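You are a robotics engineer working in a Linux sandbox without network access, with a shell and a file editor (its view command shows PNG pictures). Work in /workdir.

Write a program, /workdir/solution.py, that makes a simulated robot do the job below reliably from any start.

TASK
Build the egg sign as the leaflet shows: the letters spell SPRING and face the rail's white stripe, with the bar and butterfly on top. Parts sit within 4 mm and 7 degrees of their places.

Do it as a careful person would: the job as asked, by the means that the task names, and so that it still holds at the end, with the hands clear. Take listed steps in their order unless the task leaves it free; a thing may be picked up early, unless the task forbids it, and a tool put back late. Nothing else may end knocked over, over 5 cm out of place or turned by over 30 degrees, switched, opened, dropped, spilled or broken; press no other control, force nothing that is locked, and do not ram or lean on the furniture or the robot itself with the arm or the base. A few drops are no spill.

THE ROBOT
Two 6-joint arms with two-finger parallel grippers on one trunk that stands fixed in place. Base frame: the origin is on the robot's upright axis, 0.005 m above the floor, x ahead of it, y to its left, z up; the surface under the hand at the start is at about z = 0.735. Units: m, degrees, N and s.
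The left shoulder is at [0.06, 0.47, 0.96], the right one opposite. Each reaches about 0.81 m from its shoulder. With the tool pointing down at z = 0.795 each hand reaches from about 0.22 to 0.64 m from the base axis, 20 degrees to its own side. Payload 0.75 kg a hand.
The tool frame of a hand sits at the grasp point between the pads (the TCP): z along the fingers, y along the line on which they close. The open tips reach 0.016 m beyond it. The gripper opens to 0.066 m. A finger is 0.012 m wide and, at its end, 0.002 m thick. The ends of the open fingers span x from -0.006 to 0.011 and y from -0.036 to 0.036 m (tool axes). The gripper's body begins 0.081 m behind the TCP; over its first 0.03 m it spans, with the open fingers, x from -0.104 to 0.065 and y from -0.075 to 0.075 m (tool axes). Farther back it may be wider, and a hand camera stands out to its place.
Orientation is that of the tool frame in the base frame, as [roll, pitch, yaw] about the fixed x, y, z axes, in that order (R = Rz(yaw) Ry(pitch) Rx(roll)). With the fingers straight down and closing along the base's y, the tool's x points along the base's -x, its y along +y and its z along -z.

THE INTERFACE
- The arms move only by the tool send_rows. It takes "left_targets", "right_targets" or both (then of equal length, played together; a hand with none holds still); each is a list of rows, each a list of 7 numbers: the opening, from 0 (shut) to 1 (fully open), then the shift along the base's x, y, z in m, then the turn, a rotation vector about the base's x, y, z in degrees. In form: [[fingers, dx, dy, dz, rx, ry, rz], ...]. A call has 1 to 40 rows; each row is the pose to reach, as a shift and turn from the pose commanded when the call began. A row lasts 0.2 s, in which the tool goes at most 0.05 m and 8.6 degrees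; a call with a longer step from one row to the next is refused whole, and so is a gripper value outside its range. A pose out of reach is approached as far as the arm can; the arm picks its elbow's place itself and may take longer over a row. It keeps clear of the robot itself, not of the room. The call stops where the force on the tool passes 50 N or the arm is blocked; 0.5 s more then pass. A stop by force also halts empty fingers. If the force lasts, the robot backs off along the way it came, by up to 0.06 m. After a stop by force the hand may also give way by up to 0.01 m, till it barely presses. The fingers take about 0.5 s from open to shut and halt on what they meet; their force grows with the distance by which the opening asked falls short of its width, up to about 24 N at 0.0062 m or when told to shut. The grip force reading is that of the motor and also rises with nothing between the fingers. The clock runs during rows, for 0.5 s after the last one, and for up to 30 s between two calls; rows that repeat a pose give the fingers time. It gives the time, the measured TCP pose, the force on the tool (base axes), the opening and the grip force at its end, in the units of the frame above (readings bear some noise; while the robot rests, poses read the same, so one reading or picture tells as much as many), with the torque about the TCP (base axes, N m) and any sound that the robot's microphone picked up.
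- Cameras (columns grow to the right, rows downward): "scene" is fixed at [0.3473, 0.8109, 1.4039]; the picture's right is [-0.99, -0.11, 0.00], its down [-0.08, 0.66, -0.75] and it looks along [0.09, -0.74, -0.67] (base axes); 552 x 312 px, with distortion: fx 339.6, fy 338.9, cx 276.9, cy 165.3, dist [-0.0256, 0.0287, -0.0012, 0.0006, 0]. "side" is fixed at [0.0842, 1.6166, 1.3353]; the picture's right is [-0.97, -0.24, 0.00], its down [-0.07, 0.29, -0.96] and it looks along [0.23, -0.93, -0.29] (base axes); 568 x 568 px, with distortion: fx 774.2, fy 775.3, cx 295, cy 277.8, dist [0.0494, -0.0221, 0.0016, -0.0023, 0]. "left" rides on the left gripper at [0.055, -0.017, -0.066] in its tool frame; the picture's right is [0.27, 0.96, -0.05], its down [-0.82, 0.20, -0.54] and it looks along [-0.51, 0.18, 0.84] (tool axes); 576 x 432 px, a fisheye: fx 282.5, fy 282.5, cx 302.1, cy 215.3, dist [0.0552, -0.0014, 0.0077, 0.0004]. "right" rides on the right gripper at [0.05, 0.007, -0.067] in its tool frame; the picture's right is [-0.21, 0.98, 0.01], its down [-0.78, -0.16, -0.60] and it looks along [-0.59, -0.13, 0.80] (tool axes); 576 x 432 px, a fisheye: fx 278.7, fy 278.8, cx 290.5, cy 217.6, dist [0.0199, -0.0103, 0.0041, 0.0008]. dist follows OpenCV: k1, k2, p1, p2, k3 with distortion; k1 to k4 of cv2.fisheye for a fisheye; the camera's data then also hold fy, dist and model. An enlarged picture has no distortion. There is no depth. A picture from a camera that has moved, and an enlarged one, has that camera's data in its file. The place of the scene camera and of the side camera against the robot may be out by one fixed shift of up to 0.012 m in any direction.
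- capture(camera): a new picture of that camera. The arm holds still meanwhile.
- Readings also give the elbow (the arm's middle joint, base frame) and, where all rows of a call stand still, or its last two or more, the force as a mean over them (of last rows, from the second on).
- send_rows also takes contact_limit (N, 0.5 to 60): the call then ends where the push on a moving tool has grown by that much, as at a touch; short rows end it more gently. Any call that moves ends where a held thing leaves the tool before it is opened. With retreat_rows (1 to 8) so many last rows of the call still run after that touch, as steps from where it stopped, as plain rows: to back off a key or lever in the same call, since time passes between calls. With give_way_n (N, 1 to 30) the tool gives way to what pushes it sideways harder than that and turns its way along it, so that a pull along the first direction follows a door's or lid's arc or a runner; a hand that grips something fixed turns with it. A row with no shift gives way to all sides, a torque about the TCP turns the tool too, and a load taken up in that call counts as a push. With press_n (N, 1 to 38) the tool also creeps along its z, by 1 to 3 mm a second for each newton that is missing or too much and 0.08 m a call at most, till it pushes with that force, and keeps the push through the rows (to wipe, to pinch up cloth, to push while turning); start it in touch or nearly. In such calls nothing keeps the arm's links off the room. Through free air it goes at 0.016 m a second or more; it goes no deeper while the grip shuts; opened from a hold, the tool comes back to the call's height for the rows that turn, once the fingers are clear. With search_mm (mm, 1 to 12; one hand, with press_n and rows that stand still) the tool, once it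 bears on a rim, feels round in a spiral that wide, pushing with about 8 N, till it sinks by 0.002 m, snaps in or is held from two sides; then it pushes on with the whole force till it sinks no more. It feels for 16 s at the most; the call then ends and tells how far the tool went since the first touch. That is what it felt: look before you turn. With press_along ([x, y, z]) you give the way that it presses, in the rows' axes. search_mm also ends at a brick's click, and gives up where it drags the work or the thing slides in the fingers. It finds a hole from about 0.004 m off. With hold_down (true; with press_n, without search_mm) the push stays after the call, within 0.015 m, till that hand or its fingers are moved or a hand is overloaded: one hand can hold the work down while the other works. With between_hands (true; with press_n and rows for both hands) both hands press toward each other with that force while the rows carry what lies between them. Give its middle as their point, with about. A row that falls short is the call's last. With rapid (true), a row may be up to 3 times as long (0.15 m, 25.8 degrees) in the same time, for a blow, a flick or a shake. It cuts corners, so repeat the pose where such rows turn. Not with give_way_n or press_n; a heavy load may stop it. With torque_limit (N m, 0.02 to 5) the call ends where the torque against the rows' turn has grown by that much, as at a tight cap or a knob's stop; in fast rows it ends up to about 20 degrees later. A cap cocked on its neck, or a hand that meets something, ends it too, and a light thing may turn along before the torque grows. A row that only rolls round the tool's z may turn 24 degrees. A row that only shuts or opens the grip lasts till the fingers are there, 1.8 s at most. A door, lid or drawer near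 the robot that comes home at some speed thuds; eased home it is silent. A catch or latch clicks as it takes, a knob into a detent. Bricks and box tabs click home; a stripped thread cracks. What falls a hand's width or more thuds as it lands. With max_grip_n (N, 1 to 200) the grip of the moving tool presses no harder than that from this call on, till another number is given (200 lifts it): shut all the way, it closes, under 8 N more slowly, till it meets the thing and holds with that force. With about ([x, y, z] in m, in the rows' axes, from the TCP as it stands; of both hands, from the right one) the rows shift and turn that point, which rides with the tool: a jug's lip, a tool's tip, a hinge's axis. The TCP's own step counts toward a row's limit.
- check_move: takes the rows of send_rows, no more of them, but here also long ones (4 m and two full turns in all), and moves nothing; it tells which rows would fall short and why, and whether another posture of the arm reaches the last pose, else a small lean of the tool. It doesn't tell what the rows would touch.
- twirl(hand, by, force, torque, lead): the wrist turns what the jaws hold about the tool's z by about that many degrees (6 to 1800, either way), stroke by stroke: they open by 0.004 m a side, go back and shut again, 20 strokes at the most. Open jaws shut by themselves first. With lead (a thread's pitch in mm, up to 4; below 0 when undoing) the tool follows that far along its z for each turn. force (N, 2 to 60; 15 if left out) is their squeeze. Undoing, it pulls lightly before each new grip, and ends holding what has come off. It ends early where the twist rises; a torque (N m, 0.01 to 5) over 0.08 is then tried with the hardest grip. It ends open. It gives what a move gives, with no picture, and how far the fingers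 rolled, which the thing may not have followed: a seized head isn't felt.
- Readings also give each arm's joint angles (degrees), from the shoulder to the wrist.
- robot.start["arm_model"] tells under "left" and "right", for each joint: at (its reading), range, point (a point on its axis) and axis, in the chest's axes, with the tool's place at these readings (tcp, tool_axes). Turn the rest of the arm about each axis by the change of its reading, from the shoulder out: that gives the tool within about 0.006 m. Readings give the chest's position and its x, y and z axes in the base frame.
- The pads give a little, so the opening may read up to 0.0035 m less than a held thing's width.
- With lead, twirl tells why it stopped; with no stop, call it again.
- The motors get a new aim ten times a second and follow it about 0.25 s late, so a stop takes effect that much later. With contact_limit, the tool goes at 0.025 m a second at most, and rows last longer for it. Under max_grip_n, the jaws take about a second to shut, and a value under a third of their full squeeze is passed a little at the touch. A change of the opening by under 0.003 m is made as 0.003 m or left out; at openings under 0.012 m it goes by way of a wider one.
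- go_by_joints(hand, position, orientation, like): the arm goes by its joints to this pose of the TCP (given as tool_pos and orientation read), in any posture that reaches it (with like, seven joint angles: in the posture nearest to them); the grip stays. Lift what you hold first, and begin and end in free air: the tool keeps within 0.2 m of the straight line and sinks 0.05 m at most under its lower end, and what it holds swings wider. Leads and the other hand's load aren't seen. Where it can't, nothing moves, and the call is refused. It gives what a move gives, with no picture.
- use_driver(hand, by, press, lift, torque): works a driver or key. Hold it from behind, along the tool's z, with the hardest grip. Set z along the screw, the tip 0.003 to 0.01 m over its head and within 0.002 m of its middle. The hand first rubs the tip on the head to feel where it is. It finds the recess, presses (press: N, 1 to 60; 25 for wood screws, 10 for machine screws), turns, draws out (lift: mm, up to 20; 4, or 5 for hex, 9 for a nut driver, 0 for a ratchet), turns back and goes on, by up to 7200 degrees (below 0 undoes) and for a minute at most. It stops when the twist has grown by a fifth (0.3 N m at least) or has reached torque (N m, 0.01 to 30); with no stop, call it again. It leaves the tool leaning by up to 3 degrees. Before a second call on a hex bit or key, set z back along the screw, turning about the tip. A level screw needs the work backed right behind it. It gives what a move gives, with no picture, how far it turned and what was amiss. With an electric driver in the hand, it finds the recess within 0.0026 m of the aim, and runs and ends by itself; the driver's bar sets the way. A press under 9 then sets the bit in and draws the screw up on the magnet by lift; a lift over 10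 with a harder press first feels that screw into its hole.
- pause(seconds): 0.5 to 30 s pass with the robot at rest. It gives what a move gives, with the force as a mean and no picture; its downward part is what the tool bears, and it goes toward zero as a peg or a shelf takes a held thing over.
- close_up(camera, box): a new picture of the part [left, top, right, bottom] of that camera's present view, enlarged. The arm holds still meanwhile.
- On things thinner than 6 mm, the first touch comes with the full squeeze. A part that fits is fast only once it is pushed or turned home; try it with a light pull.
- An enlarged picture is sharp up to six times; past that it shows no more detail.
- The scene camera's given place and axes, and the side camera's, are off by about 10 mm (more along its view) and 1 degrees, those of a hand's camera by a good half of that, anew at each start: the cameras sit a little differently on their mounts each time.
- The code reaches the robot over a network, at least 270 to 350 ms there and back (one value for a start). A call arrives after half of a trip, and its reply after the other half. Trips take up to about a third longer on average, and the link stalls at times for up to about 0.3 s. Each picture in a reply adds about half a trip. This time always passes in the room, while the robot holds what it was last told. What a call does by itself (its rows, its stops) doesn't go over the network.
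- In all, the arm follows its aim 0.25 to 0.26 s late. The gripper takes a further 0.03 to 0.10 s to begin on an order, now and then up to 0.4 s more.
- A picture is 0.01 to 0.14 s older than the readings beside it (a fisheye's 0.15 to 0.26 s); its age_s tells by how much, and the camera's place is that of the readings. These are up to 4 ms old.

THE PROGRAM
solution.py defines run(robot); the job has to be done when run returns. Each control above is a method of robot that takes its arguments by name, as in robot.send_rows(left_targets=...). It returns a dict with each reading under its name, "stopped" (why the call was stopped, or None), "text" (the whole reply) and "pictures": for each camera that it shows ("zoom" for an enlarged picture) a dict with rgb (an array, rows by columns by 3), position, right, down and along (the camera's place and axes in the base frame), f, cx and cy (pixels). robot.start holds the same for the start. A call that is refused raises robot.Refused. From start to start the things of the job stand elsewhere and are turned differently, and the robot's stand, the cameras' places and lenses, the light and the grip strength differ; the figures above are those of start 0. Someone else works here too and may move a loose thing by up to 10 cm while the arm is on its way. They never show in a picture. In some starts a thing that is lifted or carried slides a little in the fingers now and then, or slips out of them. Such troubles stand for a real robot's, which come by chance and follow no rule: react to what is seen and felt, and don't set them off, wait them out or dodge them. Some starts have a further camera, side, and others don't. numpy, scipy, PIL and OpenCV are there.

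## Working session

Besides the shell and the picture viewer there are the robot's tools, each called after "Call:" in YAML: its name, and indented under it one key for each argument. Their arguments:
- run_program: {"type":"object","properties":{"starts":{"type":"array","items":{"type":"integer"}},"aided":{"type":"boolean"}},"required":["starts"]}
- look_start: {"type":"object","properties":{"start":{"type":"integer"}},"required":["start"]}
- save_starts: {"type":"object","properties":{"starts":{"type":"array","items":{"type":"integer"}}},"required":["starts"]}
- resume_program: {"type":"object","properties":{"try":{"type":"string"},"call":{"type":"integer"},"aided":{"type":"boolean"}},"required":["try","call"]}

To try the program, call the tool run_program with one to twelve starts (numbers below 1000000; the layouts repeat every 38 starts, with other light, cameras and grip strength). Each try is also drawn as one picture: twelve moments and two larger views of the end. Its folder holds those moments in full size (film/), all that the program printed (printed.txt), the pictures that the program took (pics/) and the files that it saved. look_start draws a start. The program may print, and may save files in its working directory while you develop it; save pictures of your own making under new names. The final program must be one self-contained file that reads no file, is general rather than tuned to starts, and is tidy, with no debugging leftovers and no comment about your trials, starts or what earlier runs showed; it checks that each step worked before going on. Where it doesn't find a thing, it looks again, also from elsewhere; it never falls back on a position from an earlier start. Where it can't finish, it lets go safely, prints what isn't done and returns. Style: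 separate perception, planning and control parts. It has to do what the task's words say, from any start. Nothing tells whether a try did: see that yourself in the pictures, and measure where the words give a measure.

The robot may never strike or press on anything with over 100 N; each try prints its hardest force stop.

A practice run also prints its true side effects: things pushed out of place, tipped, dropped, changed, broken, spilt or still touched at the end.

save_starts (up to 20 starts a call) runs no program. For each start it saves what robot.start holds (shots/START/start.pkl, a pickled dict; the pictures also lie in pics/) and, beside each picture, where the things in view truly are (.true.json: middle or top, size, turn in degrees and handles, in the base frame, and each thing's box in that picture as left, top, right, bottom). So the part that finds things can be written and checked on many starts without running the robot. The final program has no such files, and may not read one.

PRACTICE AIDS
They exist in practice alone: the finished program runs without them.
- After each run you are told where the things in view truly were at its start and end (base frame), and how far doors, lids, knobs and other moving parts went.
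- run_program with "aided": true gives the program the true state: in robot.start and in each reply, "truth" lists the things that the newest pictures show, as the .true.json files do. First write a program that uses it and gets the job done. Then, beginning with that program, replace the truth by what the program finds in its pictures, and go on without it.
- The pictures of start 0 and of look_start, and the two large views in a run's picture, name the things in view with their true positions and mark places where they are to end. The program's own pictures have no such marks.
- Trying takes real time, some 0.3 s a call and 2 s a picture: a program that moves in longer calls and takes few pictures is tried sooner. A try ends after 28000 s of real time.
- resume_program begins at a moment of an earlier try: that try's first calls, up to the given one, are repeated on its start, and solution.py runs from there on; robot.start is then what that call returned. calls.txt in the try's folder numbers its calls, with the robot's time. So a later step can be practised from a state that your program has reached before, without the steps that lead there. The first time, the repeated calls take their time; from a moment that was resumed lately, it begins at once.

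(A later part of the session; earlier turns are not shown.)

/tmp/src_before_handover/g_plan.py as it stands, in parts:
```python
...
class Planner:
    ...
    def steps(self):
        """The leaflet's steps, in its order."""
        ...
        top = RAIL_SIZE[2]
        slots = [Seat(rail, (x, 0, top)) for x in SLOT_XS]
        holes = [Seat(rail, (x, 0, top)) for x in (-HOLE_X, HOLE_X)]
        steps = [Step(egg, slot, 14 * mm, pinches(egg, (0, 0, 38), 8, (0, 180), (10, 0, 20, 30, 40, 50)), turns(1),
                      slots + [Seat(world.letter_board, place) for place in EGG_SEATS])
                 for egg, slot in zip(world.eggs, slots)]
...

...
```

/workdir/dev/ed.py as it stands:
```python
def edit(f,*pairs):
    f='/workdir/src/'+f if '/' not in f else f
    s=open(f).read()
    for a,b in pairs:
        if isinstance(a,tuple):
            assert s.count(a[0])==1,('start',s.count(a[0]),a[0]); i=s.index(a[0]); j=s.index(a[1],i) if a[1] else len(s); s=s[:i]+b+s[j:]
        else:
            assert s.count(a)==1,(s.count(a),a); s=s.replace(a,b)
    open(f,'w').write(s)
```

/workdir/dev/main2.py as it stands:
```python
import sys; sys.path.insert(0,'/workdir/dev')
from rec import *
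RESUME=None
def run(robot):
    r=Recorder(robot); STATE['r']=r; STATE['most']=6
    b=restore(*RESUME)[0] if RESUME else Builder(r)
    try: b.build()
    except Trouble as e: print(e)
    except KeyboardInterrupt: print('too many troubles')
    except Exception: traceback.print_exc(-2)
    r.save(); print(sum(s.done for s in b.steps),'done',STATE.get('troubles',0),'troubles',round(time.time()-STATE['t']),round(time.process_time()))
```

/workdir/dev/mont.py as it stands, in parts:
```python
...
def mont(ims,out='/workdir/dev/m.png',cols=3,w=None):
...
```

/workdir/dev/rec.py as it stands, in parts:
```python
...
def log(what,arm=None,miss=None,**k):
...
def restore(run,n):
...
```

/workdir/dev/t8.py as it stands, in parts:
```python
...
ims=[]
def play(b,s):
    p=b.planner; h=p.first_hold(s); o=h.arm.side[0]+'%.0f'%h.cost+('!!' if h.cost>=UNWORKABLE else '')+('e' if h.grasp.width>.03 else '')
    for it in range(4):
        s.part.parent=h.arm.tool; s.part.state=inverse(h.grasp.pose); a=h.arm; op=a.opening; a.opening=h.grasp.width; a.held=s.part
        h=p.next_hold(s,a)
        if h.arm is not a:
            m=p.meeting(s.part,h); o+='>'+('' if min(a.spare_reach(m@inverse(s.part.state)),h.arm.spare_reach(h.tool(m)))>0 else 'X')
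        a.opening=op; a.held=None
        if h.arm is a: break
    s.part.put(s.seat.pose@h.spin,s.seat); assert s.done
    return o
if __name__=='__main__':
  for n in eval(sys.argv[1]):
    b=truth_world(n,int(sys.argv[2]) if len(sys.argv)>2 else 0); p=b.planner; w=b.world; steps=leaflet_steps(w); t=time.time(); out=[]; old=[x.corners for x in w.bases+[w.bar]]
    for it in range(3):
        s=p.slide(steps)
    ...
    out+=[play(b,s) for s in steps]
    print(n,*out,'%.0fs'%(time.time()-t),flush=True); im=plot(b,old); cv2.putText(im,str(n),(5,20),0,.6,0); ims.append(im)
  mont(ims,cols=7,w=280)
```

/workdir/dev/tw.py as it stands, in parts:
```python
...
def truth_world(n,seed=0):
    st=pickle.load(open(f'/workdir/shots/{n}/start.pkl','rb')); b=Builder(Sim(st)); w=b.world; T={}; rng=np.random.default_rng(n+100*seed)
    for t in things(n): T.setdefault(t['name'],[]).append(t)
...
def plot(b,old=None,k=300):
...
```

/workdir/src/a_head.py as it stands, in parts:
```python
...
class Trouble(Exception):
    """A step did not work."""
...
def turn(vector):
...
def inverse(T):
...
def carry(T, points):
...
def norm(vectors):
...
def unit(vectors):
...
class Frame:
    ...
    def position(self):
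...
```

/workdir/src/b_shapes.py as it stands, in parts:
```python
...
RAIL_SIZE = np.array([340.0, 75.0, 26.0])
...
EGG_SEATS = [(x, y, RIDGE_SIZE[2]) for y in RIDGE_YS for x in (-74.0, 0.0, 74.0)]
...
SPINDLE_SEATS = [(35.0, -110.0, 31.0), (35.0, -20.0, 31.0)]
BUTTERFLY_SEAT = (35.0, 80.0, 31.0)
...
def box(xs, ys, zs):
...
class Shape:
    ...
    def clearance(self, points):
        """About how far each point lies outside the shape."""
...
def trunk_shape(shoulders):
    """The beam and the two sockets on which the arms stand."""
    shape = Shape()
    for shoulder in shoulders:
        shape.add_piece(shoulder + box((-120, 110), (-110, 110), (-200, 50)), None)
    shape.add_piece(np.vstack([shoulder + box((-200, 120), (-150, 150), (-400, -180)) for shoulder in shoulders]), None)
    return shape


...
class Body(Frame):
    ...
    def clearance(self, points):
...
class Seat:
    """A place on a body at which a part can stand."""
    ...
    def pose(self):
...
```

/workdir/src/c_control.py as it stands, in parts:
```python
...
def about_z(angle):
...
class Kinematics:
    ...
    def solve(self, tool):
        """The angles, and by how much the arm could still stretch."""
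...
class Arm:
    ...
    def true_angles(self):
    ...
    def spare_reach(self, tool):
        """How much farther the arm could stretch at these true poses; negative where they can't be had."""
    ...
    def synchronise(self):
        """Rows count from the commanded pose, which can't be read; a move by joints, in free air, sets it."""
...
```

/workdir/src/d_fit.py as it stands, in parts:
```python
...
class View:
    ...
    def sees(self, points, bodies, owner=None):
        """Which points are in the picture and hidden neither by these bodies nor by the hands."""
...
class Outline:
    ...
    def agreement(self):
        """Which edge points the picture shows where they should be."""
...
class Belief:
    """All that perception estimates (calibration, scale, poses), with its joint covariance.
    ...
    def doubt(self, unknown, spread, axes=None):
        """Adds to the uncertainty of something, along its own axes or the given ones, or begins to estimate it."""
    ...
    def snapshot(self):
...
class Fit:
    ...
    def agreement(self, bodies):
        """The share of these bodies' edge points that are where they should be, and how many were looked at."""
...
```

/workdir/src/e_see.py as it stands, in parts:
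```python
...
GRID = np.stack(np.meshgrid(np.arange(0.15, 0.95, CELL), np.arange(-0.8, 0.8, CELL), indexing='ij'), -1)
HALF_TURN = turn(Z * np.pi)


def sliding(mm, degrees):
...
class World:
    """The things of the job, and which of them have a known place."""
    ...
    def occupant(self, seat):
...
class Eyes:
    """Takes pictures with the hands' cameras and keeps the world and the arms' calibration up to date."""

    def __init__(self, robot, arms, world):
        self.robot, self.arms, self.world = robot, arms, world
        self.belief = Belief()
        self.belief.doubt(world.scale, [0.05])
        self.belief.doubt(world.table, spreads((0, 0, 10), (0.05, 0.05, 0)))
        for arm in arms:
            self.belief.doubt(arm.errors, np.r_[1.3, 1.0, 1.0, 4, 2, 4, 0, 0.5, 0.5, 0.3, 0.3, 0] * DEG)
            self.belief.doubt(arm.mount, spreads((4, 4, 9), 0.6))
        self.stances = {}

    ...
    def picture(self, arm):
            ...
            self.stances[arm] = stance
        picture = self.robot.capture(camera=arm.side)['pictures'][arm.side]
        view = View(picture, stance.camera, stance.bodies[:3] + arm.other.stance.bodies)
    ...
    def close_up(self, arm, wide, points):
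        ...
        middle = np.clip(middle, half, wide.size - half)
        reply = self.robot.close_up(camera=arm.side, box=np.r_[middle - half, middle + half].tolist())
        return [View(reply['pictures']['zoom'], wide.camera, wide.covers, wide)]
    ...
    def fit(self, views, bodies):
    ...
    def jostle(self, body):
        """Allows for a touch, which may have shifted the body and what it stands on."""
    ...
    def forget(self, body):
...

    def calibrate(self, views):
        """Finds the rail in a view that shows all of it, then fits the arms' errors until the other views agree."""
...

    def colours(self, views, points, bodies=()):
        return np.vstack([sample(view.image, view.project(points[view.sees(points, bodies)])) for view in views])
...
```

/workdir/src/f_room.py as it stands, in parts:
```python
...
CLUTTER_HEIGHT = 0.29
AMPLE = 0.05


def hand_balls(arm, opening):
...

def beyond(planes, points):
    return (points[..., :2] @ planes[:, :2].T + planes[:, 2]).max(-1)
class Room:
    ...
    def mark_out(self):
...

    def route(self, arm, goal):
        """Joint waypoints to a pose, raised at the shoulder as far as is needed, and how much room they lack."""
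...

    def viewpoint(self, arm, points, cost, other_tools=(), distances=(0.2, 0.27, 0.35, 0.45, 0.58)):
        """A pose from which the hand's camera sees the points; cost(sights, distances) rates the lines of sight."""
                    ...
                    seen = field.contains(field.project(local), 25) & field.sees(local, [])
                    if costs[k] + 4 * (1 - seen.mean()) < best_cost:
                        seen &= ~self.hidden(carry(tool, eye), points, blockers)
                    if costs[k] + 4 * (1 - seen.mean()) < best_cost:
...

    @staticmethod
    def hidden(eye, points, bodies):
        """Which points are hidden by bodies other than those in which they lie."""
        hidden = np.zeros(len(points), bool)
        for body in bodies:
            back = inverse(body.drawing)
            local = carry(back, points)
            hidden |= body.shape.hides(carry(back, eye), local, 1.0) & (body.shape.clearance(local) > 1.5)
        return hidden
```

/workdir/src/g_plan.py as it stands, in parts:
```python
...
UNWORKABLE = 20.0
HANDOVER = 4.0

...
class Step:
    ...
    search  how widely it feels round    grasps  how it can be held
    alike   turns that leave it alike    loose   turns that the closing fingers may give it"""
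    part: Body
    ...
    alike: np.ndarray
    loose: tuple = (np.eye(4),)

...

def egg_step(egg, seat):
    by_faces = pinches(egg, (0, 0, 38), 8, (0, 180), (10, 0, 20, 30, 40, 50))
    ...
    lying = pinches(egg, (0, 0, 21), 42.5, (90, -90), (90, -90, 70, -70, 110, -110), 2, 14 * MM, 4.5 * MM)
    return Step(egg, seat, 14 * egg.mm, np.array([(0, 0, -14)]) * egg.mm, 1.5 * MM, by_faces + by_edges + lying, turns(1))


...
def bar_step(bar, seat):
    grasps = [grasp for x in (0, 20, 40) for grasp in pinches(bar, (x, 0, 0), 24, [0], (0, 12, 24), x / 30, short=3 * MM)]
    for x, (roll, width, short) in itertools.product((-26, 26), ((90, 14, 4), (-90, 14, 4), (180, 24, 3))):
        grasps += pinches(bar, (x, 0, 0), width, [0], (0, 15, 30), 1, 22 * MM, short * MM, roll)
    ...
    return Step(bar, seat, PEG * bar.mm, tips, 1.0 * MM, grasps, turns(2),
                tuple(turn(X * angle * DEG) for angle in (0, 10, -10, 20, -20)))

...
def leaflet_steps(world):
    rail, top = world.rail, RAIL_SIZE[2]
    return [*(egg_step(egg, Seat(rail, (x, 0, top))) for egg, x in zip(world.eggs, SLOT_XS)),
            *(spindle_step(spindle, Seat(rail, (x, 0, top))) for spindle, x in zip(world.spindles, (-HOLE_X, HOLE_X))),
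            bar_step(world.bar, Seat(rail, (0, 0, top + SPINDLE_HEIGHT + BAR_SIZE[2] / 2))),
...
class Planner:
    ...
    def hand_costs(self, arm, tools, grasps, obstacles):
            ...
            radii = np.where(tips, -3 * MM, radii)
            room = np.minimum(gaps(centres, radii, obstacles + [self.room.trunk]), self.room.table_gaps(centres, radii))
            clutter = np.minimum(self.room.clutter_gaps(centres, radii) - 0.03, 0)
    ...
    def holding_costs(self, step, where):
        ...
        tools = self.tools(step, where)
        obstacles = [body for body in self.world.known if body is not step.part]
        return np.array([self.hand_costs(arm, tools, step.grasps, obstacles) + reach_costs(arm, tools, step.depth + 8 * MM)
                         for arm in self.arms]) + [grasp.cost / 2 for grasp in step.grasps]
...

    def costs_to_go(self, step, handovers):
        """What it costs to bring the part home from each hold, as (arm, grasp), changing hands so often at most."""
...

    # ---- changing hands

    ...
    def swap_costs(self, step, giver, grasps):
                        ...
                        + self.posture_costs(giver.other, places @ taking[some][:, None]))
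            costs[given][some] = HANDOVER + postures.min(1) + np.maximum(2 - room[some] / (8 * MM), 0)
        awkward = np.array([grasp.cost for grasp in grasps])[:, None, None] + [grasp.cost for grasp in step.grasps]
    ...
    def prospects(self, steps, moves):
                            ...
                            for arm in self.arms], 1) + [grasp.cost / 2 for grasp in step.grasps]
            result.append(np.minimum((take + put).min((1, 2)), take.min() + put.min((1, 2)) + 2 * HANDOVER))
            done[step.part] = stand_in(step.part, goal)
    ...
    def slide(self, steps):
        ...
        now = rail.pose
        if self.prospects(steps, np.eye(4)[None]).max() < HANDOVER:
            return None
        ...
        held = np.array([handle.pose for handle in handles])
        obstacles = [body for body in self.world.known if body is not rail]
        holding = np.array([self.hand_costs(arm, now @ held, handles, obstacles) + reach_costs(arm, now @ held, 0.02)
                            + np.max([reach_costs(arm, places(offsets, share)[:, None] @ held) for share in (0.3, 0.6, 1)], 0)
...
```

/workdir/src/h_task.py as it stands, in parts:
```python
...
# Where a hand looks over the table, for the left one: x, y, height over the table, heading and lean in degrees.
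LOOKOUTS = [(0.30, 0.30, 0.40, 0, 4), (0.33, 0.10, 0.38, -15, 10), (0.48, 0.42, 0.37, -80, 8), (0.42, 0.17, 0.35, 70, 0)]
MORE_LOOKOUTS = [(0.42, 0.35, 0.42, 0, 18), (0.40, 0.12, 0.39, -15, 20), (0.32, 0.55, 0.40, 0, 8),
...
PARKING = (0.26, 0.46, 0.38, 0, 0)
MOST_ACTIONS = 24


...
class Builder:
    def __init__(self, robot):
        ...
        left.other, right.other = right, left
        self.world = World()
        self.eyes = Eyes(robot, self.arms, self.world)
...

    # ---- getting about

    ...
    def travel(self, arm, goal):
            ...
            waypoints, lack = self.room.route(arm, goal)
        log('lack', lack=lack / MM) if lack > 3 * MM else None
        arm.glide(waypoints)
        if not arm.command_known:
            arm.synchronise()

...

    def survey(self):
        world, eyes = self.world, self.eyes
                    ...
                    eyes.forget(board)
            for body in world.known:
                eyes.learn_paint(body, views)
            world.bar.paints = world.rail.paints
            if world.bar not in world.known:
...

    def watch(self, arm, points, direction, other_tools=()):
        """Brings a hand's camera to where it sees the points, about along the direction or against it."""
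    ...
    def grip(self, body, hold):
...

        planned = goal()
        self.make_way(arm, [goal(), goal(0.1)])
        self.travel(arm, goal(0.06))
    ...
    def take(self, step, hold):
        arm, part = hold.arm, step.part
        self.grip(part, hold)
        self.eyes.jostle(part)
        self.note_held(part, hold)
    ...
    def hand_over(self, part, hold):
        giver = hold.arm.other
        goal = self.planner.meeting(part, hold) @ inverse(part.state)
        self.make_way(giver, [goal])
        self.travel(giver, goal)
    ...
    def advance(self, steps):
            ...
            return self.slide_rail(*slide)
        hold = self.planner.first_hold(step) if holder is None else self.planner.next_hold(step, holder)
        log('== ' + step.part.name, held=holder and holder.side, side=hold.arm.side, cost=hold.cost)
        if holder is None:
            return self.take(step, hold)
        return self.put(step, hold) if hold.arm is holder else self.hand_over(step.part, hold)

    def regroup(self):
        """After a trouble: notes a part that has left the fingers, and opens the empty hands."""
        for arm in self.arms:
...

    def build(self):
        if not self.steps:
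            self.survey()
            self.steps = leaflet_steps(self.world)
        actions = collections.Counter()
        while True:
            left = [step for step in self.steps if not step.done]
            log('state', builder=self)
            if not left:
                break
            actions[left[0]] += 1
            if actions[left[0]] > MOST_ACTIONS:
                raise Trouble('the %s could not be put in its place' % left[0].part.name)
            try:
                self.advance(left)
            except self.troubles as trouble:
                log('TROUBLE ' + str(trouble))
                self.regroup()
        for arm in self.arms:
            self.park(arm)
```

```bash
cd /workdir/dev; export OMP_NUM_THREADS=1; cat > /tmp/e3.py <<'E'
from ed import edit
edit('b_shapes.py',("The beam and the two sockets on which the arms stand.","The beam and the two sockets on which the arms stand, with the margin that the robot keeps round them."),
("box((-120, 110), (-110, 110), (-200, 50))","box((-120, 125), (-120, 120), (-200, 60))"),
("box((-200, 120), (-150, 150), (-400, -180))","box((-200, 175), (-150, 150), (-400, -125))"))
edit('f_room.py',
(("    def route(self","    def viewpoint("),'''    @staticmethod
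    def ways(ends):
        """Ways between two postures, the plainest first: raised at the shoulder, then also drawn back."""
        def raised(angles):
            return ends - np.outer(angles, (0, DEG, 0, 0, 0, 0))

        random = np.random.default_rng(0)
        ways = [raised(angles) for angles in itertools.product((0, 6, 14, 26), repeat=2)]
        for _ in range(250):
            vias = ends + (ends[::-1] - ends) * random.random((2, 6)) ** 3
            vias[:, 1:3] += (DRAWN_BACK - vias[:, 1:3]) * random.random((2, 2))
            ways.append(np.insert(raised(random.uniform(0, 20, 2)), 1, vias, axis=0))
        ways = [np.insert(ends, 1, way, axis=0) for way in ways]
        return sorted(ways, key=lambda way: sweep(way).sum() + 0.1 * len(way))

    def route(self, arm, goal):
        """Joint waypoints to a pose, and how much room they lack."""
        ends = np.array([arm.true_angles(), arm.kinematics.solve(goal)[0]])
        at_ends = self.clearance(arm, arm.kinematics.tool(ends))
        best = None
        for way in self.ways(ends):
            path = [np.linspace(a, b, int(length / (2.5 * DEG)) + 2) for a, b, length in zip(way, way[1:], sweep(way))]
            tools = arm.kinematics.tool(np.vstack(path))
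            away = norm(tools[:, None, :3, 3] - tools[[0, -1], :3, 3])
            needed = np.minimum((at_ends - 2 * MM + 0.2 * np.maximum(away - 0.03, 0)).min(1), 0.025)
            lack = max((needed - self.clearance(arm, tools)).max(), 0)
            if best is None or lack < best[1] - 1 * MM:
                best = way[1:], lack
            if best[1] <= 2 * MM:
                break
        return best

'''),
("AMPLE = 0.05\n","AMPLE = 0.05\nDRAWN_BACK = np.array([-25, 95]) * DEG\n"),
("def beyond(planes","""def sweep(way):
    return np.abs(np.diff(way, axis=0)) @ (1, 1, 1, 0.4, 0.4, 0.3)


def beyond(planes"""),
("""                    if costs[k] + 4 * (1 - seen.mean()) < best_cost:
                        best,""","""                    if costs[k] + 4 * (1 - seen.mean()) < best_cost:
                        best,"""))
edit('g_plan.py',
("gaps(centres, radii, obstacles + [self.room.trunk]), self","gaps(centres, radii, obstacles), self"),
("""if body is not step.part]
        return""","""if body is not step.part] + [self.room.trunk]
        return"""),
("""if body is not rail]
""","""if body is not rail] + [self.room.trunk]
"""),
("""        for body in world.known:
            if body is not world.rail and body.parent is world.table:
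""","""        for body in world.known + [self.room.trunk]:
            if body is not world.rail and body.parent in (world.table, None):
"""))
edit('e_see.py',
(("    def calibrate(self","    def colours("),'''    def calibrate(self, view):
        """Fits an arm's errors to a view of the rail. Its slots repeat, so only a view of all of it will do."""
        rail = self.world.rail
        before, known = self.belief.snapshot(), rail in self.world.known
        found = self.fit([view], [rail]).agreement([rail])[0] > 0.82 if known else self.find(rail, [view], 0.85)
        if found and view.sees(carry(rail.drawing, RAIL_TOP), []).mean() > 0.9:
            return True
        self.belief.restore(before)
        if not known:
            self.forget(rail)
        return False

'''),
("HALF_TURN = turn(Z * np.pi)\n","HALF_TURN = turn(Z * np.pi)\nRAIL_TOP = box(np.linspace(-165, 165, 12), (-25, 25), [RAIL_SIZE[2]])\n"),
("""        self.belief = Belief()
""","""        self.belief = Belief()
"""))
edit('h_task.py',
(("        self.world = World()","    # ---- getting about"),'''        self.world = self.eyes = self.room = self.planner = None
        self.steps, self.missing, self.unchecked = [], [], set()

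'''),
("""        log('lack', lack=lack / MM) if lack > 3 * MM else None
""","""        log('lack', lack=lack / MM) if lack > 3 * MM else None
        if lack > 15 * MM:
            raise Trouble('the %s arm has no clear way' % arm.side)
"""),
(("    def survey(self):","    def watch("),'''    def find_rail(self):
        for lookout, arm in itertools.product(LOOKOUTS + MORE_LOOKOUTS, self.arms):
            self.travel(arm, self.lookout(arm, *lookout))
            if self.eyes.calibrate(self.eyes.picture(arm)):
                return arm
            self.park(arm)
        raise Trouble('the rail cannot be found')

    def calibrate(self, arm):
        """Looks at the whole rail from three sides, which tells the errors of the arm's joints."""
        rail = self.world.rail
        outward = unit((rail.position - arm.kinematics.shoulder) * (1, 1, 0))
        good = 0
        for bearing in (0, 70, -70, -35, 35, 0):
            self.watch(arm, carry(rail.drawing, RAIL_TOP * (1.2, 2, 1)), about_z(bearing * DEG) @ outward - 1.5 * Z)
            good += self.eyes.calibrate(self.eyes.picture(arm))
            log('calibrate', good=good, errors=(arm.errors.state[:6] / DEG).round(1))
            if good == 3:
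                return
        raise Trouble('the views of the %s camera do not agree' % arm.side)

    def find_kit(self, views):
        """Tells whether all of the kit is now known."""
        world, eyes = self.world, self.eyes
        stock = {world.letter_board: (world.eggs, EGG_SEATS),
                 world.spindle_board: (world.spindles + [world.butterfly], SPINDLE_SEATS + [BUTTERFLY_SEAT])}
        for board, (parts, places) in stock.items():
            if board not in world.known and eyes.find(board, views) and not eyes.stock(board, parts, places, views):
                eyes.forget(board)
        for body in world.known:
            eyes.learn_paint(body, views)
        world.bar.paints = world.rail.paints
        return all(board in world.known for board in stock) and eyes.find(world.bar, views)

    def survey(self):
        """Starts afresh: calibrates the arms and finds the kit."""
        self.world = world = World()
        self.eyes = Eyes(self.arms, world)
        self.room = Room(world, self.arms)
        self.planner = Planner(world, self.room, self.arms)
        for arm in sorted(self.arms, key=lambda arm: -abs(arm.tool.position[1])):
            arm.synchronise()
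            self.park(arm)
        first = self.find_rail()
        views = []
        for lookouts in (LOOKOUTS, MORE_LOOKOUTS):
            for arm in (first, first.other):
                self.park(arm.other)
                if lookouts is LOOKOUTS:
                    self.calibrate(arm)
                for lookout in lookouts:
                    self.travel(arm, self.lookout(arm, *lookout))
                    views += self.look([arm], [])
            if self.find_kit(views):
                self.room.mark_out()
                self.steps, self.unchecked = leaflet_steps(world), {*world.eggs, world.bar}
                return
        raise Trouble('the kit cannot be found')

'''),
("LOOKOUTS = [(0.30, 0.30, 0.40, 0, 4), (0.33, 0.10, 0.38, -15, 10),","LOOKOUTS = [(0.28, 0.12, 0.39, -15, 2), (0.30, 0.30, 0.40, 0, 4),"),
(("    def build(self):",None),'''    def build(self):
        actions = collections.Counter()
        while True:
            left = [step for step in self.steps if not step.done]
            log('state', builder=self) if self.steps else None
            if self.steps and not left:
                break
            task = left[0].part.name if left else 'survey'
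            actions[task] += 1
            if actions[task] > (MOST_ACTIONS if left else MOST_SURVEYS):
                raise Trouble('gave up on the ' + task)
            try:
                self.advance(left) if left else self.survey()
            except self.troubles as trouble:
                log('TROUBLE ' + str(trouble))
                self.regroup()
        for arm in self.arms:
            self.park(arm)
'''),
("MOST_ACTIONS = 24\n","MOST_SURVEYS = 3\nMOST_ACTIONS = 24\n"))
edit('e_see.py',("""    def __init__(self, robot, arms, world):
        self.robot, self.arms, self.world = robot, arms, world
""","""    def __init__(self, arms, world):
        self.world = world
"""),("self.robot.capture","arm.robot.capture"),("self.robot.close_up","arm.robot.close_up"),
("""        for arm in arms:
            self.belief.doubt(arm.errors, np.r_[1.3,""","""        for arm in arms:
            arm.errors.state = np.zeros(12)
            self.belief.doubt(arm.errors, np.r_[1.3,"""))
E
PYTHONPATH=. python /tmp/e3.py; cat > t16.py <<'E'
from t8 import *
ims=[]
for n,k in eval(sys.argv[1]):
    b=truth_world(n); p=b.planner; w=b.world; steps=leaflet_steps(w); old=[x.corners for x in w.bases+[w.bar]]
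    for it in range(3):
        s=p.slide(steps)
        if s: w.rail.put(s[1],w.table)
    for s in steps[:k]: play(b,s)
    s=steps[k]; take=p.taking_costs(s)[0].min(1); put=p.costs_to_go(s,0); print(n,s.part.name,s.part.position.round(2),s.seat.pose[:3,3].round(2),'take',take.min(1).round(),take.argmin(1),'put',put.min(1).round(),put.argmin(1))
    im=plot(b,old); cv2.putText(im,str(n),(5,20),0,.6,0); ims.append(im)
mont(ims,cols=3,w=420)
E
python t16.py "[(6,8),(15,4),(22,0),(31,0),(33,3),(37,8)]"
```

```text
Traceback (most recent call last):
  File "/workdir/dev/t16.py", line 4, in <module>
    b=truth_world(n); p=b.planner; w=b.world; steps=leaflet_steps(w); old=[x.corners for x in w.bases+[w.bar]]
  File "/workdir/dev/tw.py", line 9, in truth_world
    r=T['slotted sign rail'][0]; w.scale.state=np.array([r['size'][0]/.34]); w.table.state=shift(z=r['foot_top_z'][0])
                                 ^^^^^^^
AttributeError: 'NoneType' object has no attribute 'scale'
```

View /workdir/dev/m.png

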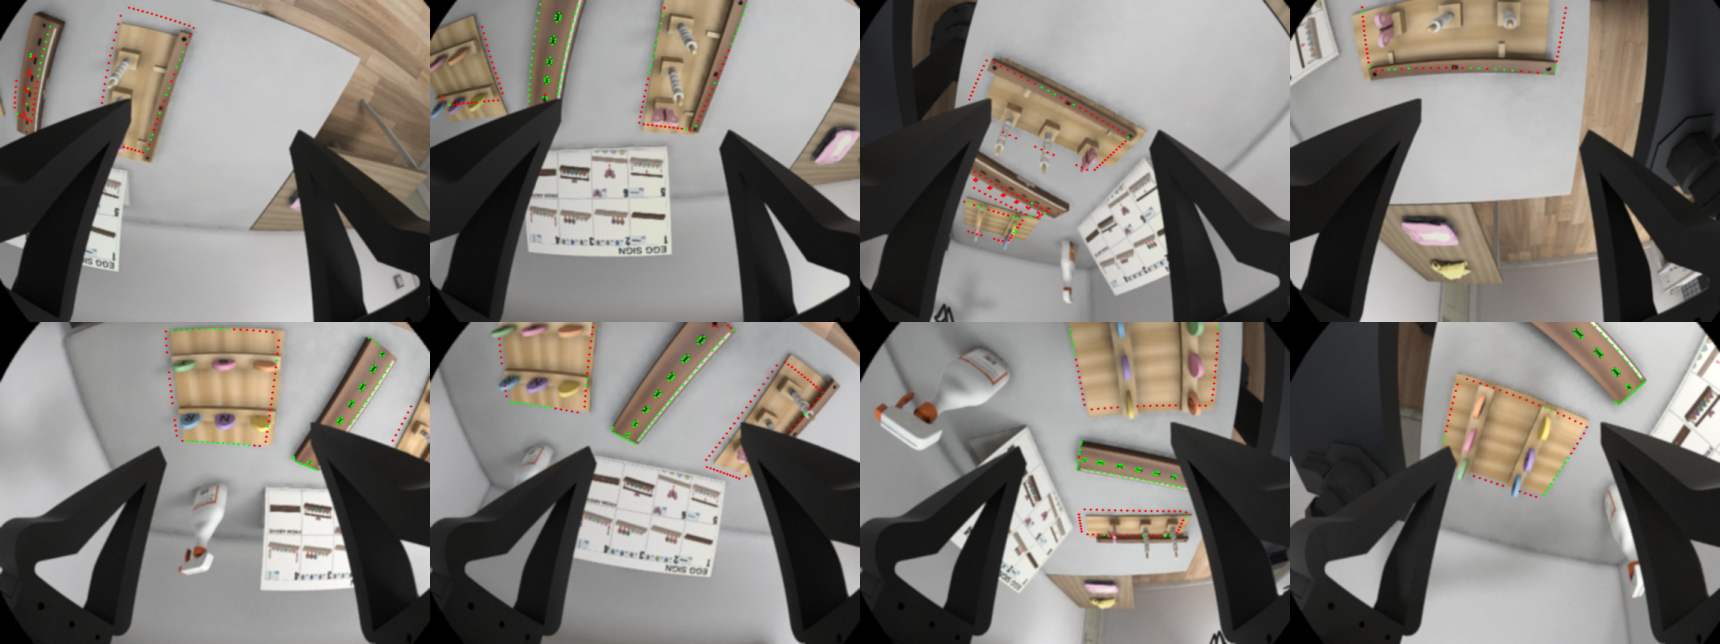

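```bash
cd /workdir/dev; export OMP_NUM_THREADS=1; sed -i 's/b=Builder(Sim(st)); w=b.world;/b=Builder(Sim(st)); w=b.world=World(); b.eyes=Eyes(b.arms,w); b.room=Room(w,b.arms);/' tw.py; python t16.py "[(6,8),(15,4),(22,0),(31,0),(33,3),(37,8)]"
```

```text
6 bar [0.69 0.35 0.74] [0.42 0.02 0.84] take [24. 77.] [6 2] put [0. 0.] [1 2]
15 egg N [ 0.48 -0.28  0.77] [0.5  0.08 0.77] take [39.  0.] [11  0] put [ 0. 22.] [2 4]
22 egg S [ 0.47 -0.26  0.77] [0.55 0.17 0.77] take [43.  0.] [3 0] put [ 0. 29.] [ 0 11]
31 egg S [ 0.57 -0.23  0.77] [0.36 0.2  0.77] take [46.  0.] [4 6] put [ 0. 24.] [ 0 10]
33 egg I [ 0.65 -0.26  0.76] [0.46 0.12 0.76] take [50.  1.] [ 5 12] put [ 0. 23.] [0 3]
37 bar [0.71 0.22 0.75] [ 0.37 -0.04  0.86] take [34. 64.] [2 2] put [0. 0.] [1 0]
```

```bash
cd /workdir/dev; export OMP_NUM_THREADS=1; cat > /tmp/e4.py <<'E'
from ed import edit
edit('g_plan.py',
("HANDOVER = 4.0","REGRASP = 4.0"),
("for x in (0, 20, 40) for grasp in pinches(bar, (x, 0, 0), 24, [0], (0, 12, 24), x / 30, short=3 * MM)]",
 "for x in (0, 20, 40)\n              for grasp in pinches(bar, (-x, 0, 0), 24, [0], (0, 12, 24, 36), x / 30, short=3 * MM)]"),
('''    alike   turns that leave it alike    loose   turns that the closing fingers may give it"""''',
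'''    alike   turns that leave it alike    stops   seats where it can be set down to be taken anew
    loose   turns that the closing fingers may give it"""'''),
("""    loose: tuple =""","""    stops: tuple = ()
    loose: tuple ="""),
("def egg_step(egg, seat):","def egg_step(egg, seat, stops):"),
("    return Step(egg, seat, 14 * egg.mm, np.array([(0, 0, -14)]) * egg.mm, 1.5 * MM, by_faces + by_edges + lying, turns(1))",
 "    return Step(egg, seat, 14 * egg.mm, np.array([(0, 0, -14)]) * egg.mm, 1.5 * MM, by_faces + by_edges + lying,\n                turns(1), stops)"),
("""    return [*(egg_step(egg, Seat(rail, (x, 0, top))) for egg, x in zip(world.eggs, SLOT_XS)),
""","""    slots = [Seat(rail, (x, 0, top)) for x in SLOT_XS]
    stops = (*slots, *(Seat(world.letter_board, place) for place in EGG_SEATS))
    return [*(egg_step(egg, slot, stops) for egg, slot in zip(world.eggs, slots)),
"""),
(("    def costs_to_go(","    # ---- changing hands"),'''    def detours(self, step):
        """The steps that would set the part down at a free stop."""
        return [replace(step, seat=seat, alike=turns(2)) for seat in step.stops
                if self.world.occupant(seat) in (None, step.part)]

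    def costs_to_go(self, step, regrasps):
        """What it costs to bring the part home from each hold, as (arm, grasp), taking it anew so often at most."""
        costs = put = self.holding_costs(step, step.seat.pose).min(1)
        for _ in range(regrasps):
            swaps = self.swap_costs(step, self.arms[0], tuple(step.grasps)).min(1)
            stops = [self.holding_costs(detour, detour.seat.pose).min(1) for detour in self.detours(step)]
            costs = np.min([put, [(swaps + costs[1]).min(1), (swaps.T + costs[0]).min(1)],
                            *(there + REGRASP + (there + costs).min() for there in stops)], axis=0)
        return costs

    def first_hold(self, step):
        take, spins = self.taking_costs(step)
        total = take + self.costs_to_go(step, 0)[:, None]
        if total.min() > REGRASP:
            total = take + self.costs_to_go(step, 2)[:, None]
        arm, spin, grasp = cheapest(total)
        return Hold(self.arms[arm], step.grasps[grasp], spins[spin], total.min())

    def next_hold(self, step, arm):
        """What is to be done with the part in this hand, as a step and a hold: by this hand over the seat of the
        step or of a detour, or by the other hand, which is then to take it over."""
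        side = self.arms.index(arm)
        now = Grasp(inverse(step.part.state), arm.opening, min(arm.opening + 16 * MM, FULL_OPENING))

        def putting(leg, later=0.0):
            costs = self.holding_costs(replace(leg, grasps=[now]), leg.seat.pose)[side, :, 0] + later
            return leg, Hold(arm, now, leg.alike[costs.argmin()], costs.min())

        options = [putting(step)]
        if options[0][1].cost > REGRASP:
            to_go = self.costs_to_go(step, 1)
            options += [putting(detour, REGRASP + (self.holding_costs(detour, detour.seat.pose).min(1) + to_go).min())
                        for detour in self.detours(step)]
            total = self.swap_costs(step, arm, (now,))[0] + to_go[1 - side]
            spin, grasp = cheapest(total)
            options.append((step, Hold(arm.other, step.grasps[grasp], step.alike[spin], total.min())))
        return min(options, key=lambda option: option[1].cost)

'''),
("costs[given][some] = HANDOVER +","costs[given][some] = REGRASP +"),
("+ 2 * HANDOVER))","+ 1.5 * REGRASP))"),(".max() < HANDOVER:",".max() < REGRASP:"))
edit('h_task.py',
(("        hold = self.planner.first_hold(step) if holder","    def regroup("),'''        if holder is None:
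            return self.take(step, self.planner.first_hold(step))
        leg, hold = self.planner.next_hold(step, holder)
        return self.put(leg, hold) if hold.arm is holder else self.hand_over(step.part, hold)

'''),
("""        self.grip(part, hold)
        self.eyes.jostle(part)""","""        log('== take ' + part.name, side=arm.side, cost=hold.cost, grasp=step.grasps.index(hold.grasp))
        self.grip(part, hold)
        self.eyes.jostle(part)"""),
("""        planned = goal()
        self.make_way(arm, [goal(), goal(0.12)])""","""        log('== put ' + part.name, cost=hold.cost, home=step in self.steps)
        planned = goal()
        self.make_way(arm, [goal(), goal(0.12)])"""),
("""        giver = hold.arm.other
""","""        giver = hold.arm.other
        log('== hand over ' + part.name, cost=hold.cost)
"""))
E
PYTHONPATH=. python /tmp/e4.py; python - <<'E'
from ed import edit
edit('/workdir/dev/t8.py',(("def play(","if __name__"),'''def play(b,s):
    p=b.planner; o=''
    for n in range(3):
        h=p.first_hold(s); o+=h.arm.side[0]+('%.0f'%h.cost if h.cost>1.5 else '')+('!!' if h.cost>=UNWORKABLE else '')+('e' if h.grasp.width>.03 else '')
        for it in range(4):
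            s.part.parent=h.arm.tool; s.part.state=inverse(h.grasp.pose); a=h.arm; op=a.opening; a.opening=h.grasp.width; a.held=s.part
            leg,h=p.next_hold(s,a)
            if h.arm is not a:
                m=p.meeting(s.part,h); o+='>'+('' if min(a.spare_reach(m@inverse(s.part.state)),h.arm.spare_reach(h.tool(m)))>0 else 'X')
            a.opening=op; a.held=None
            if h.arm is a: break
        s.part.put(leg.seat.pose@h.spin,leg.seat)
        if s.done: break
    return o
'''),("print(n,*out,'%.0fs'%(time.time()-t),flush=True)","print(n,*[o for o in out if len(o)>1],flush=True,end='; ')"))
E
(python t8.py "range(19)" > /tmp/a.txt 2>&1 & python t8.py "range(19,38)" > /tmp/b.txt 2>&1; wait); cat /tmp/a.txt /tmp/b.txt; cp main2.py ../solution.py
```

```text
0 [l -18,-4,60]; 1 r2e; 2 [r -18,-2,0]; 3 [l -6,-4,0]; 4 [l -20,-6,-40]; 5; Traceback (most recent call last):
  File "/workdir/dev/t8.py", line 24, in <module>
    out+=[play(b,s) for s in steps]
          ~~~~^^^^^
  File "/workdir/dev/t8.py", line 6, in play
    h=p.first_hold(s); o+=h.arm.side[0]+('%.0f'%h.cost if h.cost>1.5 else '')+('!!' if h.cost>=UNWORKABLE else '')+('e' if h.grasp.width>.03 else '')
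  File "/workdir/src/g_plan.py", line 205, in first_hold
    total = take + self.costs_to_go(step, 2)[:, None]
                   ~~~~~~~~~~~~~~~~^^^^^^^^^
  File "/workdir/src/g_plan.py", line 196, in costs_to_go
    stops = [self.holding_costs(detour, detour.seat.pose).min(1) for detour in self.detours(step)]
                                                                               ~~~~~~~~~~~~^^^^^^
  File "/workdir/src/g_plan.py", line 189, in detours
    if self.world.occupant(seat) in (None, step.part)]
       ~~~~~~~~~~~~~~~~~~~^^^^^^
  File "/workdir/src/e_see.py", line 46, in occupant
    return next((body for body in self.known if body.carrier is seat.body and (body.parent.place == seat.place).all()), None)
  File "/workdir/src/e_see.py", line 46, in <genexpr>
    return next((body for body in self.known if body.carrier is seat.body and (body.parent.place == seat.place).all()), None)
                                                                ^^^^^^^^^
AttributeError: 'numpy.ndarray' object has no attribute 'body'
19 [l -14,-2,-40] r4l l3e; 20 [r -18,4,80]; 21 [l -12,-12,90] [l -2,0,0]; 22 [r -14,-2,40] r5l r4l4l r5r4l4 l3e; 23 [l -18,-8,-70]; 24 [r -12,-6,50]; 25 [r -14,-4,40]; 26 [r -2,8,-40]; 27 [l -16,-4,-60] r4l r5l; 28 [l -8,-4,20]; 29 [r -2,4,-10] l9e>; 30 [r -14,-4,90]; 31 [l -16,0,-60] r4l; 32 [l -4,-10,40] r3; Traceback (most recent call last):
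  File "/workdir/dev/t8.py", line 24, in <module>
    out+=[play(b,s) for s in steps]
          ~~~~^^^^^
  File "/workdir/dev/t8.py", line 6, in play
    h=p.first_hold(s); o+=h.arm.side[0]+('%.0f'%h.cost if h.cost>1.5 else '')+('!!' if h.cost>=UNWORKABLE else '')+('e' if h.grasp.width>.03 else '')
  File "/workdir/src/g_plan.py", line 205, in first_hold
    total = take + self.costs_to_go(step, 2)[:, None]
                   ~~~~~~~~~~~~~~~~^^^^^^^^^
  File "/workdir/src/g_plan.py", line 196, in costs_to_go
    stops = [self.holding_costs(detour, detour.seat.pose).min(1) for detour in self.detours(step)]
                                                                               ~~~~~~~~~~~~^^^^^^
  File "/workdir/src/g_plan.py", line 189, in detours
    if self.world.occupant(seat) in (None, step.part)]
       ~~~~~~~~~~~~~~~~~~~^^^^^^
  File "/workdir/src/e_see.py", line 46, in occupant
    return next((body for body in self.known if body.carrier is seat.body and (body.parent.place == seat.place).all()), None)
  File "/workdir/src/e_see.py", line 46, in <genexpr>
    return next((body for body in self.known if body.carrier is seat.body and (body.parent.place == seat.place).all()), None)
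                                                                ^^^^^^^^^
AttributeError: 'numpy.ndarray' object has no attribute 'body'
```

```bash
cd /workdir/dev; export OMP_NUM_THREADS=1; python - <<'E'
from ed import edit
edit('g_plan.py',("                tuple(turn(X * angle","                loose=tuple(turn(X * angle"),
("alike=turns(2)) for seat in step.stops\n","alike=spin[None]) for seat in step.stops for spin in turns(2)\n"))
E
(python t8.py "range(6,19)" > /tmp/a.txt 2>&1 & python t8.py "[22,33,34,35,36,37]" > /tmp/b.txt 2>&1; wait); cat /tmp/a.txt /tmp/b.txt | tail -5; rm -rf ../runs/00* ../runs/01[0-8]*
```

```text
6 [l -12,-8,-20] r2 l24!!; 7; 8; 9 [l -12,-2,-50]; 10 [r -14,4,60] l3e; 11 [l -6,-4,-30]; 12 [l 0,-10,-40]; 13 [l -10,0,-30]; 14 [l -12,2,-20]; 15 [l -4,-2,40] r4l r4l; 16 [l -4,-4,0]; 17 [l -6,-4,0]; 18 [l -8,-8,10] r4l r2; 22 [r -14,-2,40] r5l r4l r5r l3e; 33 [l -2,-2,0] r2e r29!!er23!! l30!! r29!!l25!!; 34 [l -10,-2,20]; 35 [l -6,-2,0]; 36 [l -2,-12,0]; 37 [r -6,0,-10] l31!! l3e; 
```

Call:
run_program:
  starts: [29,79,22,30,37,41]
  aided: true

```text
start 29: the program ran to its end; ended at 916 s after 560 calls; force stops 0; side effects: none; picture: runs/021_start29/film.png
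truly, at the start (base frame, m): slotted sign rail middle [0.465, -0.097, 0.748], turned 153.0 degrees; top bar middle [0.521, 0.237, 0.758], turned 166.0 degrees; wooden butterfly middle [0.604, 0.126, 0.786], turned 77.0 degrees; beaded spindle middle [0.414, 0.168, 0.812], turned 47.0 degrees; beaded spindle middle [0.504, 0.148, 0.812], turned 105.0 degrees; letter egg middle [0.339, -0.348, 0.782], turned -98.0 degrees; letter egg middle [0.472, -0.29, 0.782], turned 82.0 degrees; letter egg middle [0.45, -0.44, 0.782], turned -98.0 degrees; letter egg middle [0.328, -0.423, 0.782], turned -98.0 degrees; letter egg middle [0.461, -0.365, 0.782], turned -98.0 degrees; letter egg middle [0.35, -0.273, 0.782], turned 82.0 degrees; letter board middle [0.41, -0.358, 0.748], turned -98.0 degrees; spindle board middle [0.531, 0.178, 0.751], turned -103.0 degrees; spray bottle middle [0.723, -0.457, 0.87], turned 117.0 degrees
truly, at the end (base frame, m): slotted sign rail middle [0.468, 0.007, 0.748], turned -177.0 degrees; top bar middle [0.469, 0.007, 0.859], turned -177.0 degrees; wooden butterfly middle [0.469, 0.007, 0.885], turned 3.0 degrees; beaded spindle middle [0.309, -0.002, 0.807], turned -26.0 degrees; beaded spindle middle [0.628, 0.016, 0.807], turned 165.0 degrees; letter egg middle [0.588, 0.013, 0.783], turned -177.0 degrees; letter egg middle [0.541, 0.011, 0.783], turned -178.0 degrees; letter egg middle [0.493, 0.009, 0.783], turned -177.0 degrees; letter egg middle [0.444, 0.006, 0.783], turned -175.0 degrees; letter egg middle [0.396, 0.003, 0.783], turned -177.0 degrees; letter egg middle [0.348, 0.001, 0.783], turned -177.0 degrees; letter board middle [0.41, -0.358, 0.748], turned -98.0 degrees
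10 done 1 troubles 884 87

start 79: the program ran to its end; ended at 978 s after 549 calls; force stops 0; side effects: none; picture: runs/021_start79/film.png
truly, at the start (base frame, m): slotted sign rail middle [0.418, 0.047, 0.747], turned -71.0 degrees; top bar middle [0.406, 0.513, 0.741], turned -19.0 degrees; wooden butterfly middle [0.507, 0.304, 0.784], turned 91.0 degrees; beaded spindle middle [0.313, 0.301, 0.81], turned 162.0 degrees; beaded spindle middle [0.405, 0.303, 0.81], turned -51.0 degrees; letter egg middle [0.455, -0.228, 0.78], turned 89.0 degrees; letter egg middle [0.331, -0.378, 0.78], turned 89.0 degrees; letter egg middle [0.455, -0.304, 0.78], turned -91.0 degrees; letter egg middle [0.332, -0.302, 0.78], turned 89.0 degrees; letter egg middle [0.333, -0.226, 0.78], turned -91.0 degrees; letter egg middle [0.454, -0.379, 0.78], turned 89.0 degrees; letter board middle [0.403, -0.303, 0.746], turned -91.0 degrees; spindle board middle [0.424, 0.339, 0.749], turned -89.0 degrees
truly, at the end (base frame, m): slotted sign rail middle [0.368, 0.016, 0.747], turned -70.0 degrees; top bar middle [0.368, 0.017, 0.857], turned 110.0 degrees; wooden butterfly middle [0.369, 0.017, 0.883], turned 109.0 degrees; beaded spindle middle [0.422, -0.134, 0.805], turned -178.0 degrees; beaded spindle middle [0.314, 0.167, 0.805], turned -29.0 degrees; letter egg middle [0.327, 0.13, 0.781], turned -70.0 degrees; letter egg middle [0.343, 0.084, 0.781], turned -72.0 degrees; letter egg middle [0.36, 0.039, 0.781], turned -72.0 degrees; letter egg middle [0.376, -0.006, 0.781], turned -69.0 degrees; letter egg middle [0.392, -0.051, 0.781], turned -71.0 degrees; letter egg middle [0.409, -0.096, 0.781], turned -70.0 degrees; spindle board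 middle [0.424, 0.339, 0.749], turned -89.0 degrees; letter board middle [0.402, -0.304, 0.746], turned -91.0 degrees; spray bottle middle [0.544, 0.652, 0.868], turned -14.0 degrees
10 done 1 troubles 985 101

start 22: the program ran to its end; ended at 1112 s after 624 calls; force stops 0; side effects: none; picture: runs/021_start22/film.png
truly, at the start (base frame, m): slotted sign rail middle [0.637, 0.085, 0.756], turned -156.0 degrees; top bar middle [0.628, 0.358, 0.766], turned 164.0 degrees; wooden butterfly middle [0.692, 0.282, 0.794], turned -93.0 degrees; beaded spindle middle [0.495, 0.294, 0.82], turned -16.0 degrees; beaded spindle middle [0.588, 0.288, 0.82], turned -98.0 degrees; letter egg middle [0.596, -0.253, 0.79], turned 91.0 degrees; letter egg middle [0.595, -0.176, 0.79], turned -89.0 degrees; letter egg middle [0.473, -0.331, 0.79], turned 91.0 degrees; letter egg middle [0.472, -0.255, 0.79], turned -89.0 degrees; letter egg middle [0.47, -0.178, 0.79], turned -89.0 degrees; letter egg middle [0.597, -0.329, 0.79], turned -89.0 degrees; letter board middle [0.544, -0.254, 0.755], turned -89.0 degrees; spindle board middle [0.611, 0.324, 0.758], turned -93.0 degrees
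truly, at the end (base frame, m): slotted sign rail middle [0.487, 0.045, 0.756], turned -112.0 degrees; top bar middle [0.486, 0.045, 0.868], turned 68.0 degrees; wooden butterfly middle [0.486, 0.045, 0.894], turned -112.0 degrees; beaded spindle middle [0.546, 0.196, 0.815], turned -34.0 degrees; beaded spindle middle [0.427, -0.105, 0.815], turned -57.0 degrees; letter egg middle [0.532, 0.159, 0.791], turned -111.0 degrees; letter egg middle [0.514, 0.113, 0.791], turned -111.0 degrees; letter egg middle [0.496, 0.069, 0.791], turned -112.0 degrees; letter egg middle [0.478, 0.023, 0.791], turned -112.0 degrees; letter egg middle [0.46, -0.022, 0.791], turned -112.0 degrees; letter egg middle [0.442, -0.068, 0.791], turned -111.0 degrees; spray bottle middle [0.529, 0.568, 0.877], turned -11.0 degrees
10 done 2 troubles 1052 126

start 30: the program ran to its end; ended at 1473 s after 791 calls; force stops 0; side effects: sg bar is still touched; picture: runs/021_start30/film.png
truly, at the start (base frame, m): slotted sign rail middle [0.51, 0.038, 0.754], turned -175.0 degrees; top bar middle [0.481, 0.381, 0.762], turned -12.0 degrees; wooden butterfly middle [0.604, 0.267, 0.793], turned 86.0 degrees; beaded spindle middle [0.399, 0.28, 0.821], turned -72.0 degrees; beaded spindle middle [0.496, 0.274, 0.821], turned 3.0 degrees; letter egg middle [0.522, -0.316, 0.789], turned 90.0 degrees; letter egg middle [0.395, -0.401, 0.789], turned 92.0 degrees; letter egg middle [0.39, -0.241, 0.789], turned 92.0 degrees; letter egg middle [0.519, -0.236, 0.789], turned -88.0 degrees; letter egg middle [0.525, -0.396, 0.789], turned -88.0 degrees; letter egg middle [0.393, -0.321, 0.789], turned 92.0 degrees; spindle board middle [0.52, 0.31, 0.757], turned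 -94.0 degrees; letter board middle [0.468, -0.318, 0.753], turned -88.0 degrees
truly, at the end (base frame, m): slotted sign rail middle [0.38, -0.001, 0.754], turned -91.0 degrees; top bar middle [0.378, -0.038, 0.893], turned 89.0 degrees; wooden butterfly middle [0.604, 0.267, 0.793], turned 86.0 degrees; beaded spindle middle [0.376, -0.17, 0.815], turned -40.0 degrees; beaded spindle middle [0.384, 0.168, 0.815], turned 3.0 degrees; letter egg middle [0.383, 0.126, 0.79], turned -89.0 degrees; letter egg middle [0.382, 0.076, 0.79], turned -92.0 degrees; letter egg middle [0.381, 0.025, 0.79], turned -92.0 degrees; letter egg middle [0.379, -0.026, 0.79], turned -92.0 degrees; letter egg middle [0.378, -0.077, 0.79], turned -92.0 degrees; letter egg middle [0.377, -0.128, 0.79], turned -92.0 degrees; letter board middle [0.468, -0.318, 0.753], turned -88.0 degrees; spindle board middle [0.52, 0.31, 0.757], turned -94.0 degrees
too many troubles
8 done 7 troubles 1741 303

start 37: the program ran to its end; ended at 803 s after 460 calls; force stops 0; side effects: none; picture: runs/021_start37/film.png
truly, at the start (base frame, m): slotted sign rail middle [0.431, -0.037, 0.748], turned -88.0 degrees; top bar middle [0.714, 0.225, 0.75], turned 79.0 degrees; wooden butterfly middle [0.653, 0.236, 0.785], turned 84.0 degrees; beaded spindle middle [0.461, 0.257, 0.811], turned 47.0 degrees; beaded spindle middle [0.552, 0.247, 0.811], turned 85.0 degrees; letter egg middle [0.501, -0.346, 0.781], turned 92.0 degrees; letter egg middle [0.379, -0.349, 0.781], turned 92.0 degrees; letter egg middle [0.503, -0.421, 0.781], turned -91.0 degrees; letter egg middle [0.381, -0.424, 0.781], turned 92.0 degrees; letter egg middle [0.377, -0.274, 0.781], turned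 -88.0 degrees; letter egg middle [0.499, -0.27, 0.781], turned 92.0 degrees; letter board middle [0.45, -0.347, 0.747], turned -88.0 degrees
truly, at the end (base frame, m): slotted sign rail middle [0.396, -0.023, 0.748], turned -89.0 degrees; top bar middle [0.714, 0.225, 0.75], turned 79.0 degrees; wooden butterfly middle [0.653, 0.236, 0.785], turned 84.0 degrees; beaded spindle middle [0.393, 0.136, 0.806], turned 54.0 degrees; beaded spindle middle [0.4, -0.182, 0.806], turned 113.0 degrees; letter egg middle [0.393, 0.097, 0.782], turned -89.0 degrees; letter egg middle [0.395, 0.049, 0.782], turned -89.0 degrees; letter egg middle [0.395, 0.001, 0.782], turned -89.0 degrees; letter egg middle [0.397, -0.047, 0.782], turned -89.0 degrees; letter egg middle [0.398, -0.094, 0.782], turned -89.0 degrees; letter egg middle [0.399, -0.142, 0.782], turned -88.0 degrees; spindle board middle [0.576, 0.28, 0.75], turned -96.0 degrees; letter board middle [0.45, -0.347, 0.747], turned -89.0 degrees; egg sign leaflet middle [0.884, -0.014, 0.867], turned -97.0 degrees
too many troubles
8 done 7 troubles 751 84

start 41: the program ran to its end; ended at 1101 s after 512 calls; force stops 0; side effects: sg spindle1 is still touched; picture: runs/021_start41/film.png
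truly, at the start (base frame, m): slotted sign rail middle [0.418, 0.047, 0.747], turned -71.0 degrees; top bar middle [0.423, 0.529, 0.746], turned -21.0 degrees; wooden butterfly middle [0.507, 0.304, 0.784], turned 91.0 degrees; beaded spindle middle [0.313, 0.301, 0.81], turned 162.0 degrees; beaded spindle middle [0.405, 0.303, 0.81], turned -51.0 degrees; letter egg middle [0.455, -0.228, 0.78], turned 89.0 degrees; letter egg middle [0.331, -0.378, 0.78], turned 89.0 degrees; letter egg middle [0.455, -0.304, 0.78], turned -91.0 degrees; letter egg middle [0.332, -0.302, 0.78], turned 89.0 degrees; letter egg middle [0.333, -0.226, 0.78], turned -91.0 degrees; letter egg middle [0.454, -0.379, 0.78], turned 89.0 degrees; letter board middle [0.403, -0.303, 0.746], turned -91.0 degrees; spindle board middle [0.424, 0.339, 0.749], turned -89.0 degrees
truly, at the end (base frame, m): slotted sign rail middle [0.357, 0.01, 0.747], turned -70.0 degrees; top bar middle [0.423, 0.529, 0.746], turned -21.0 degrees; wooden butterfly middle [0.507, 0.304, 0.784], turned 91.0 degrees; beaded spindle middle [0.304, 0.161, 0.805], turned -177.0 degrees; beaded spindle middle [0.4, -0.123, 0.862], turned -27.0 degrees; letter egg middle [0.317, 0.123, 0.781], turned -69.0 degrees; letter egg middle [0.333, 0.079, 0.781], turned -71.0 degrees; letter egg middle [0.349, 0.033, 0.781], turned -71.0 degrees; letter egg middle [0.366, -0.012, 0.781], turned -69.0 degrees; letter egg middle [0.382, -0.057, 0.781], turned -71.0 degrees; letter egg middle [0.398, -0.102, 0.781], turned -71.0 degrees; letter board middle [0.404, -0.303, 0.746], turned -91.0 degrees; egg sign leaflet middle [0.789, 0.043, 0.866], turned -99.0 degrees
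too many troubles
7 done 7 troubles 1372 189
```

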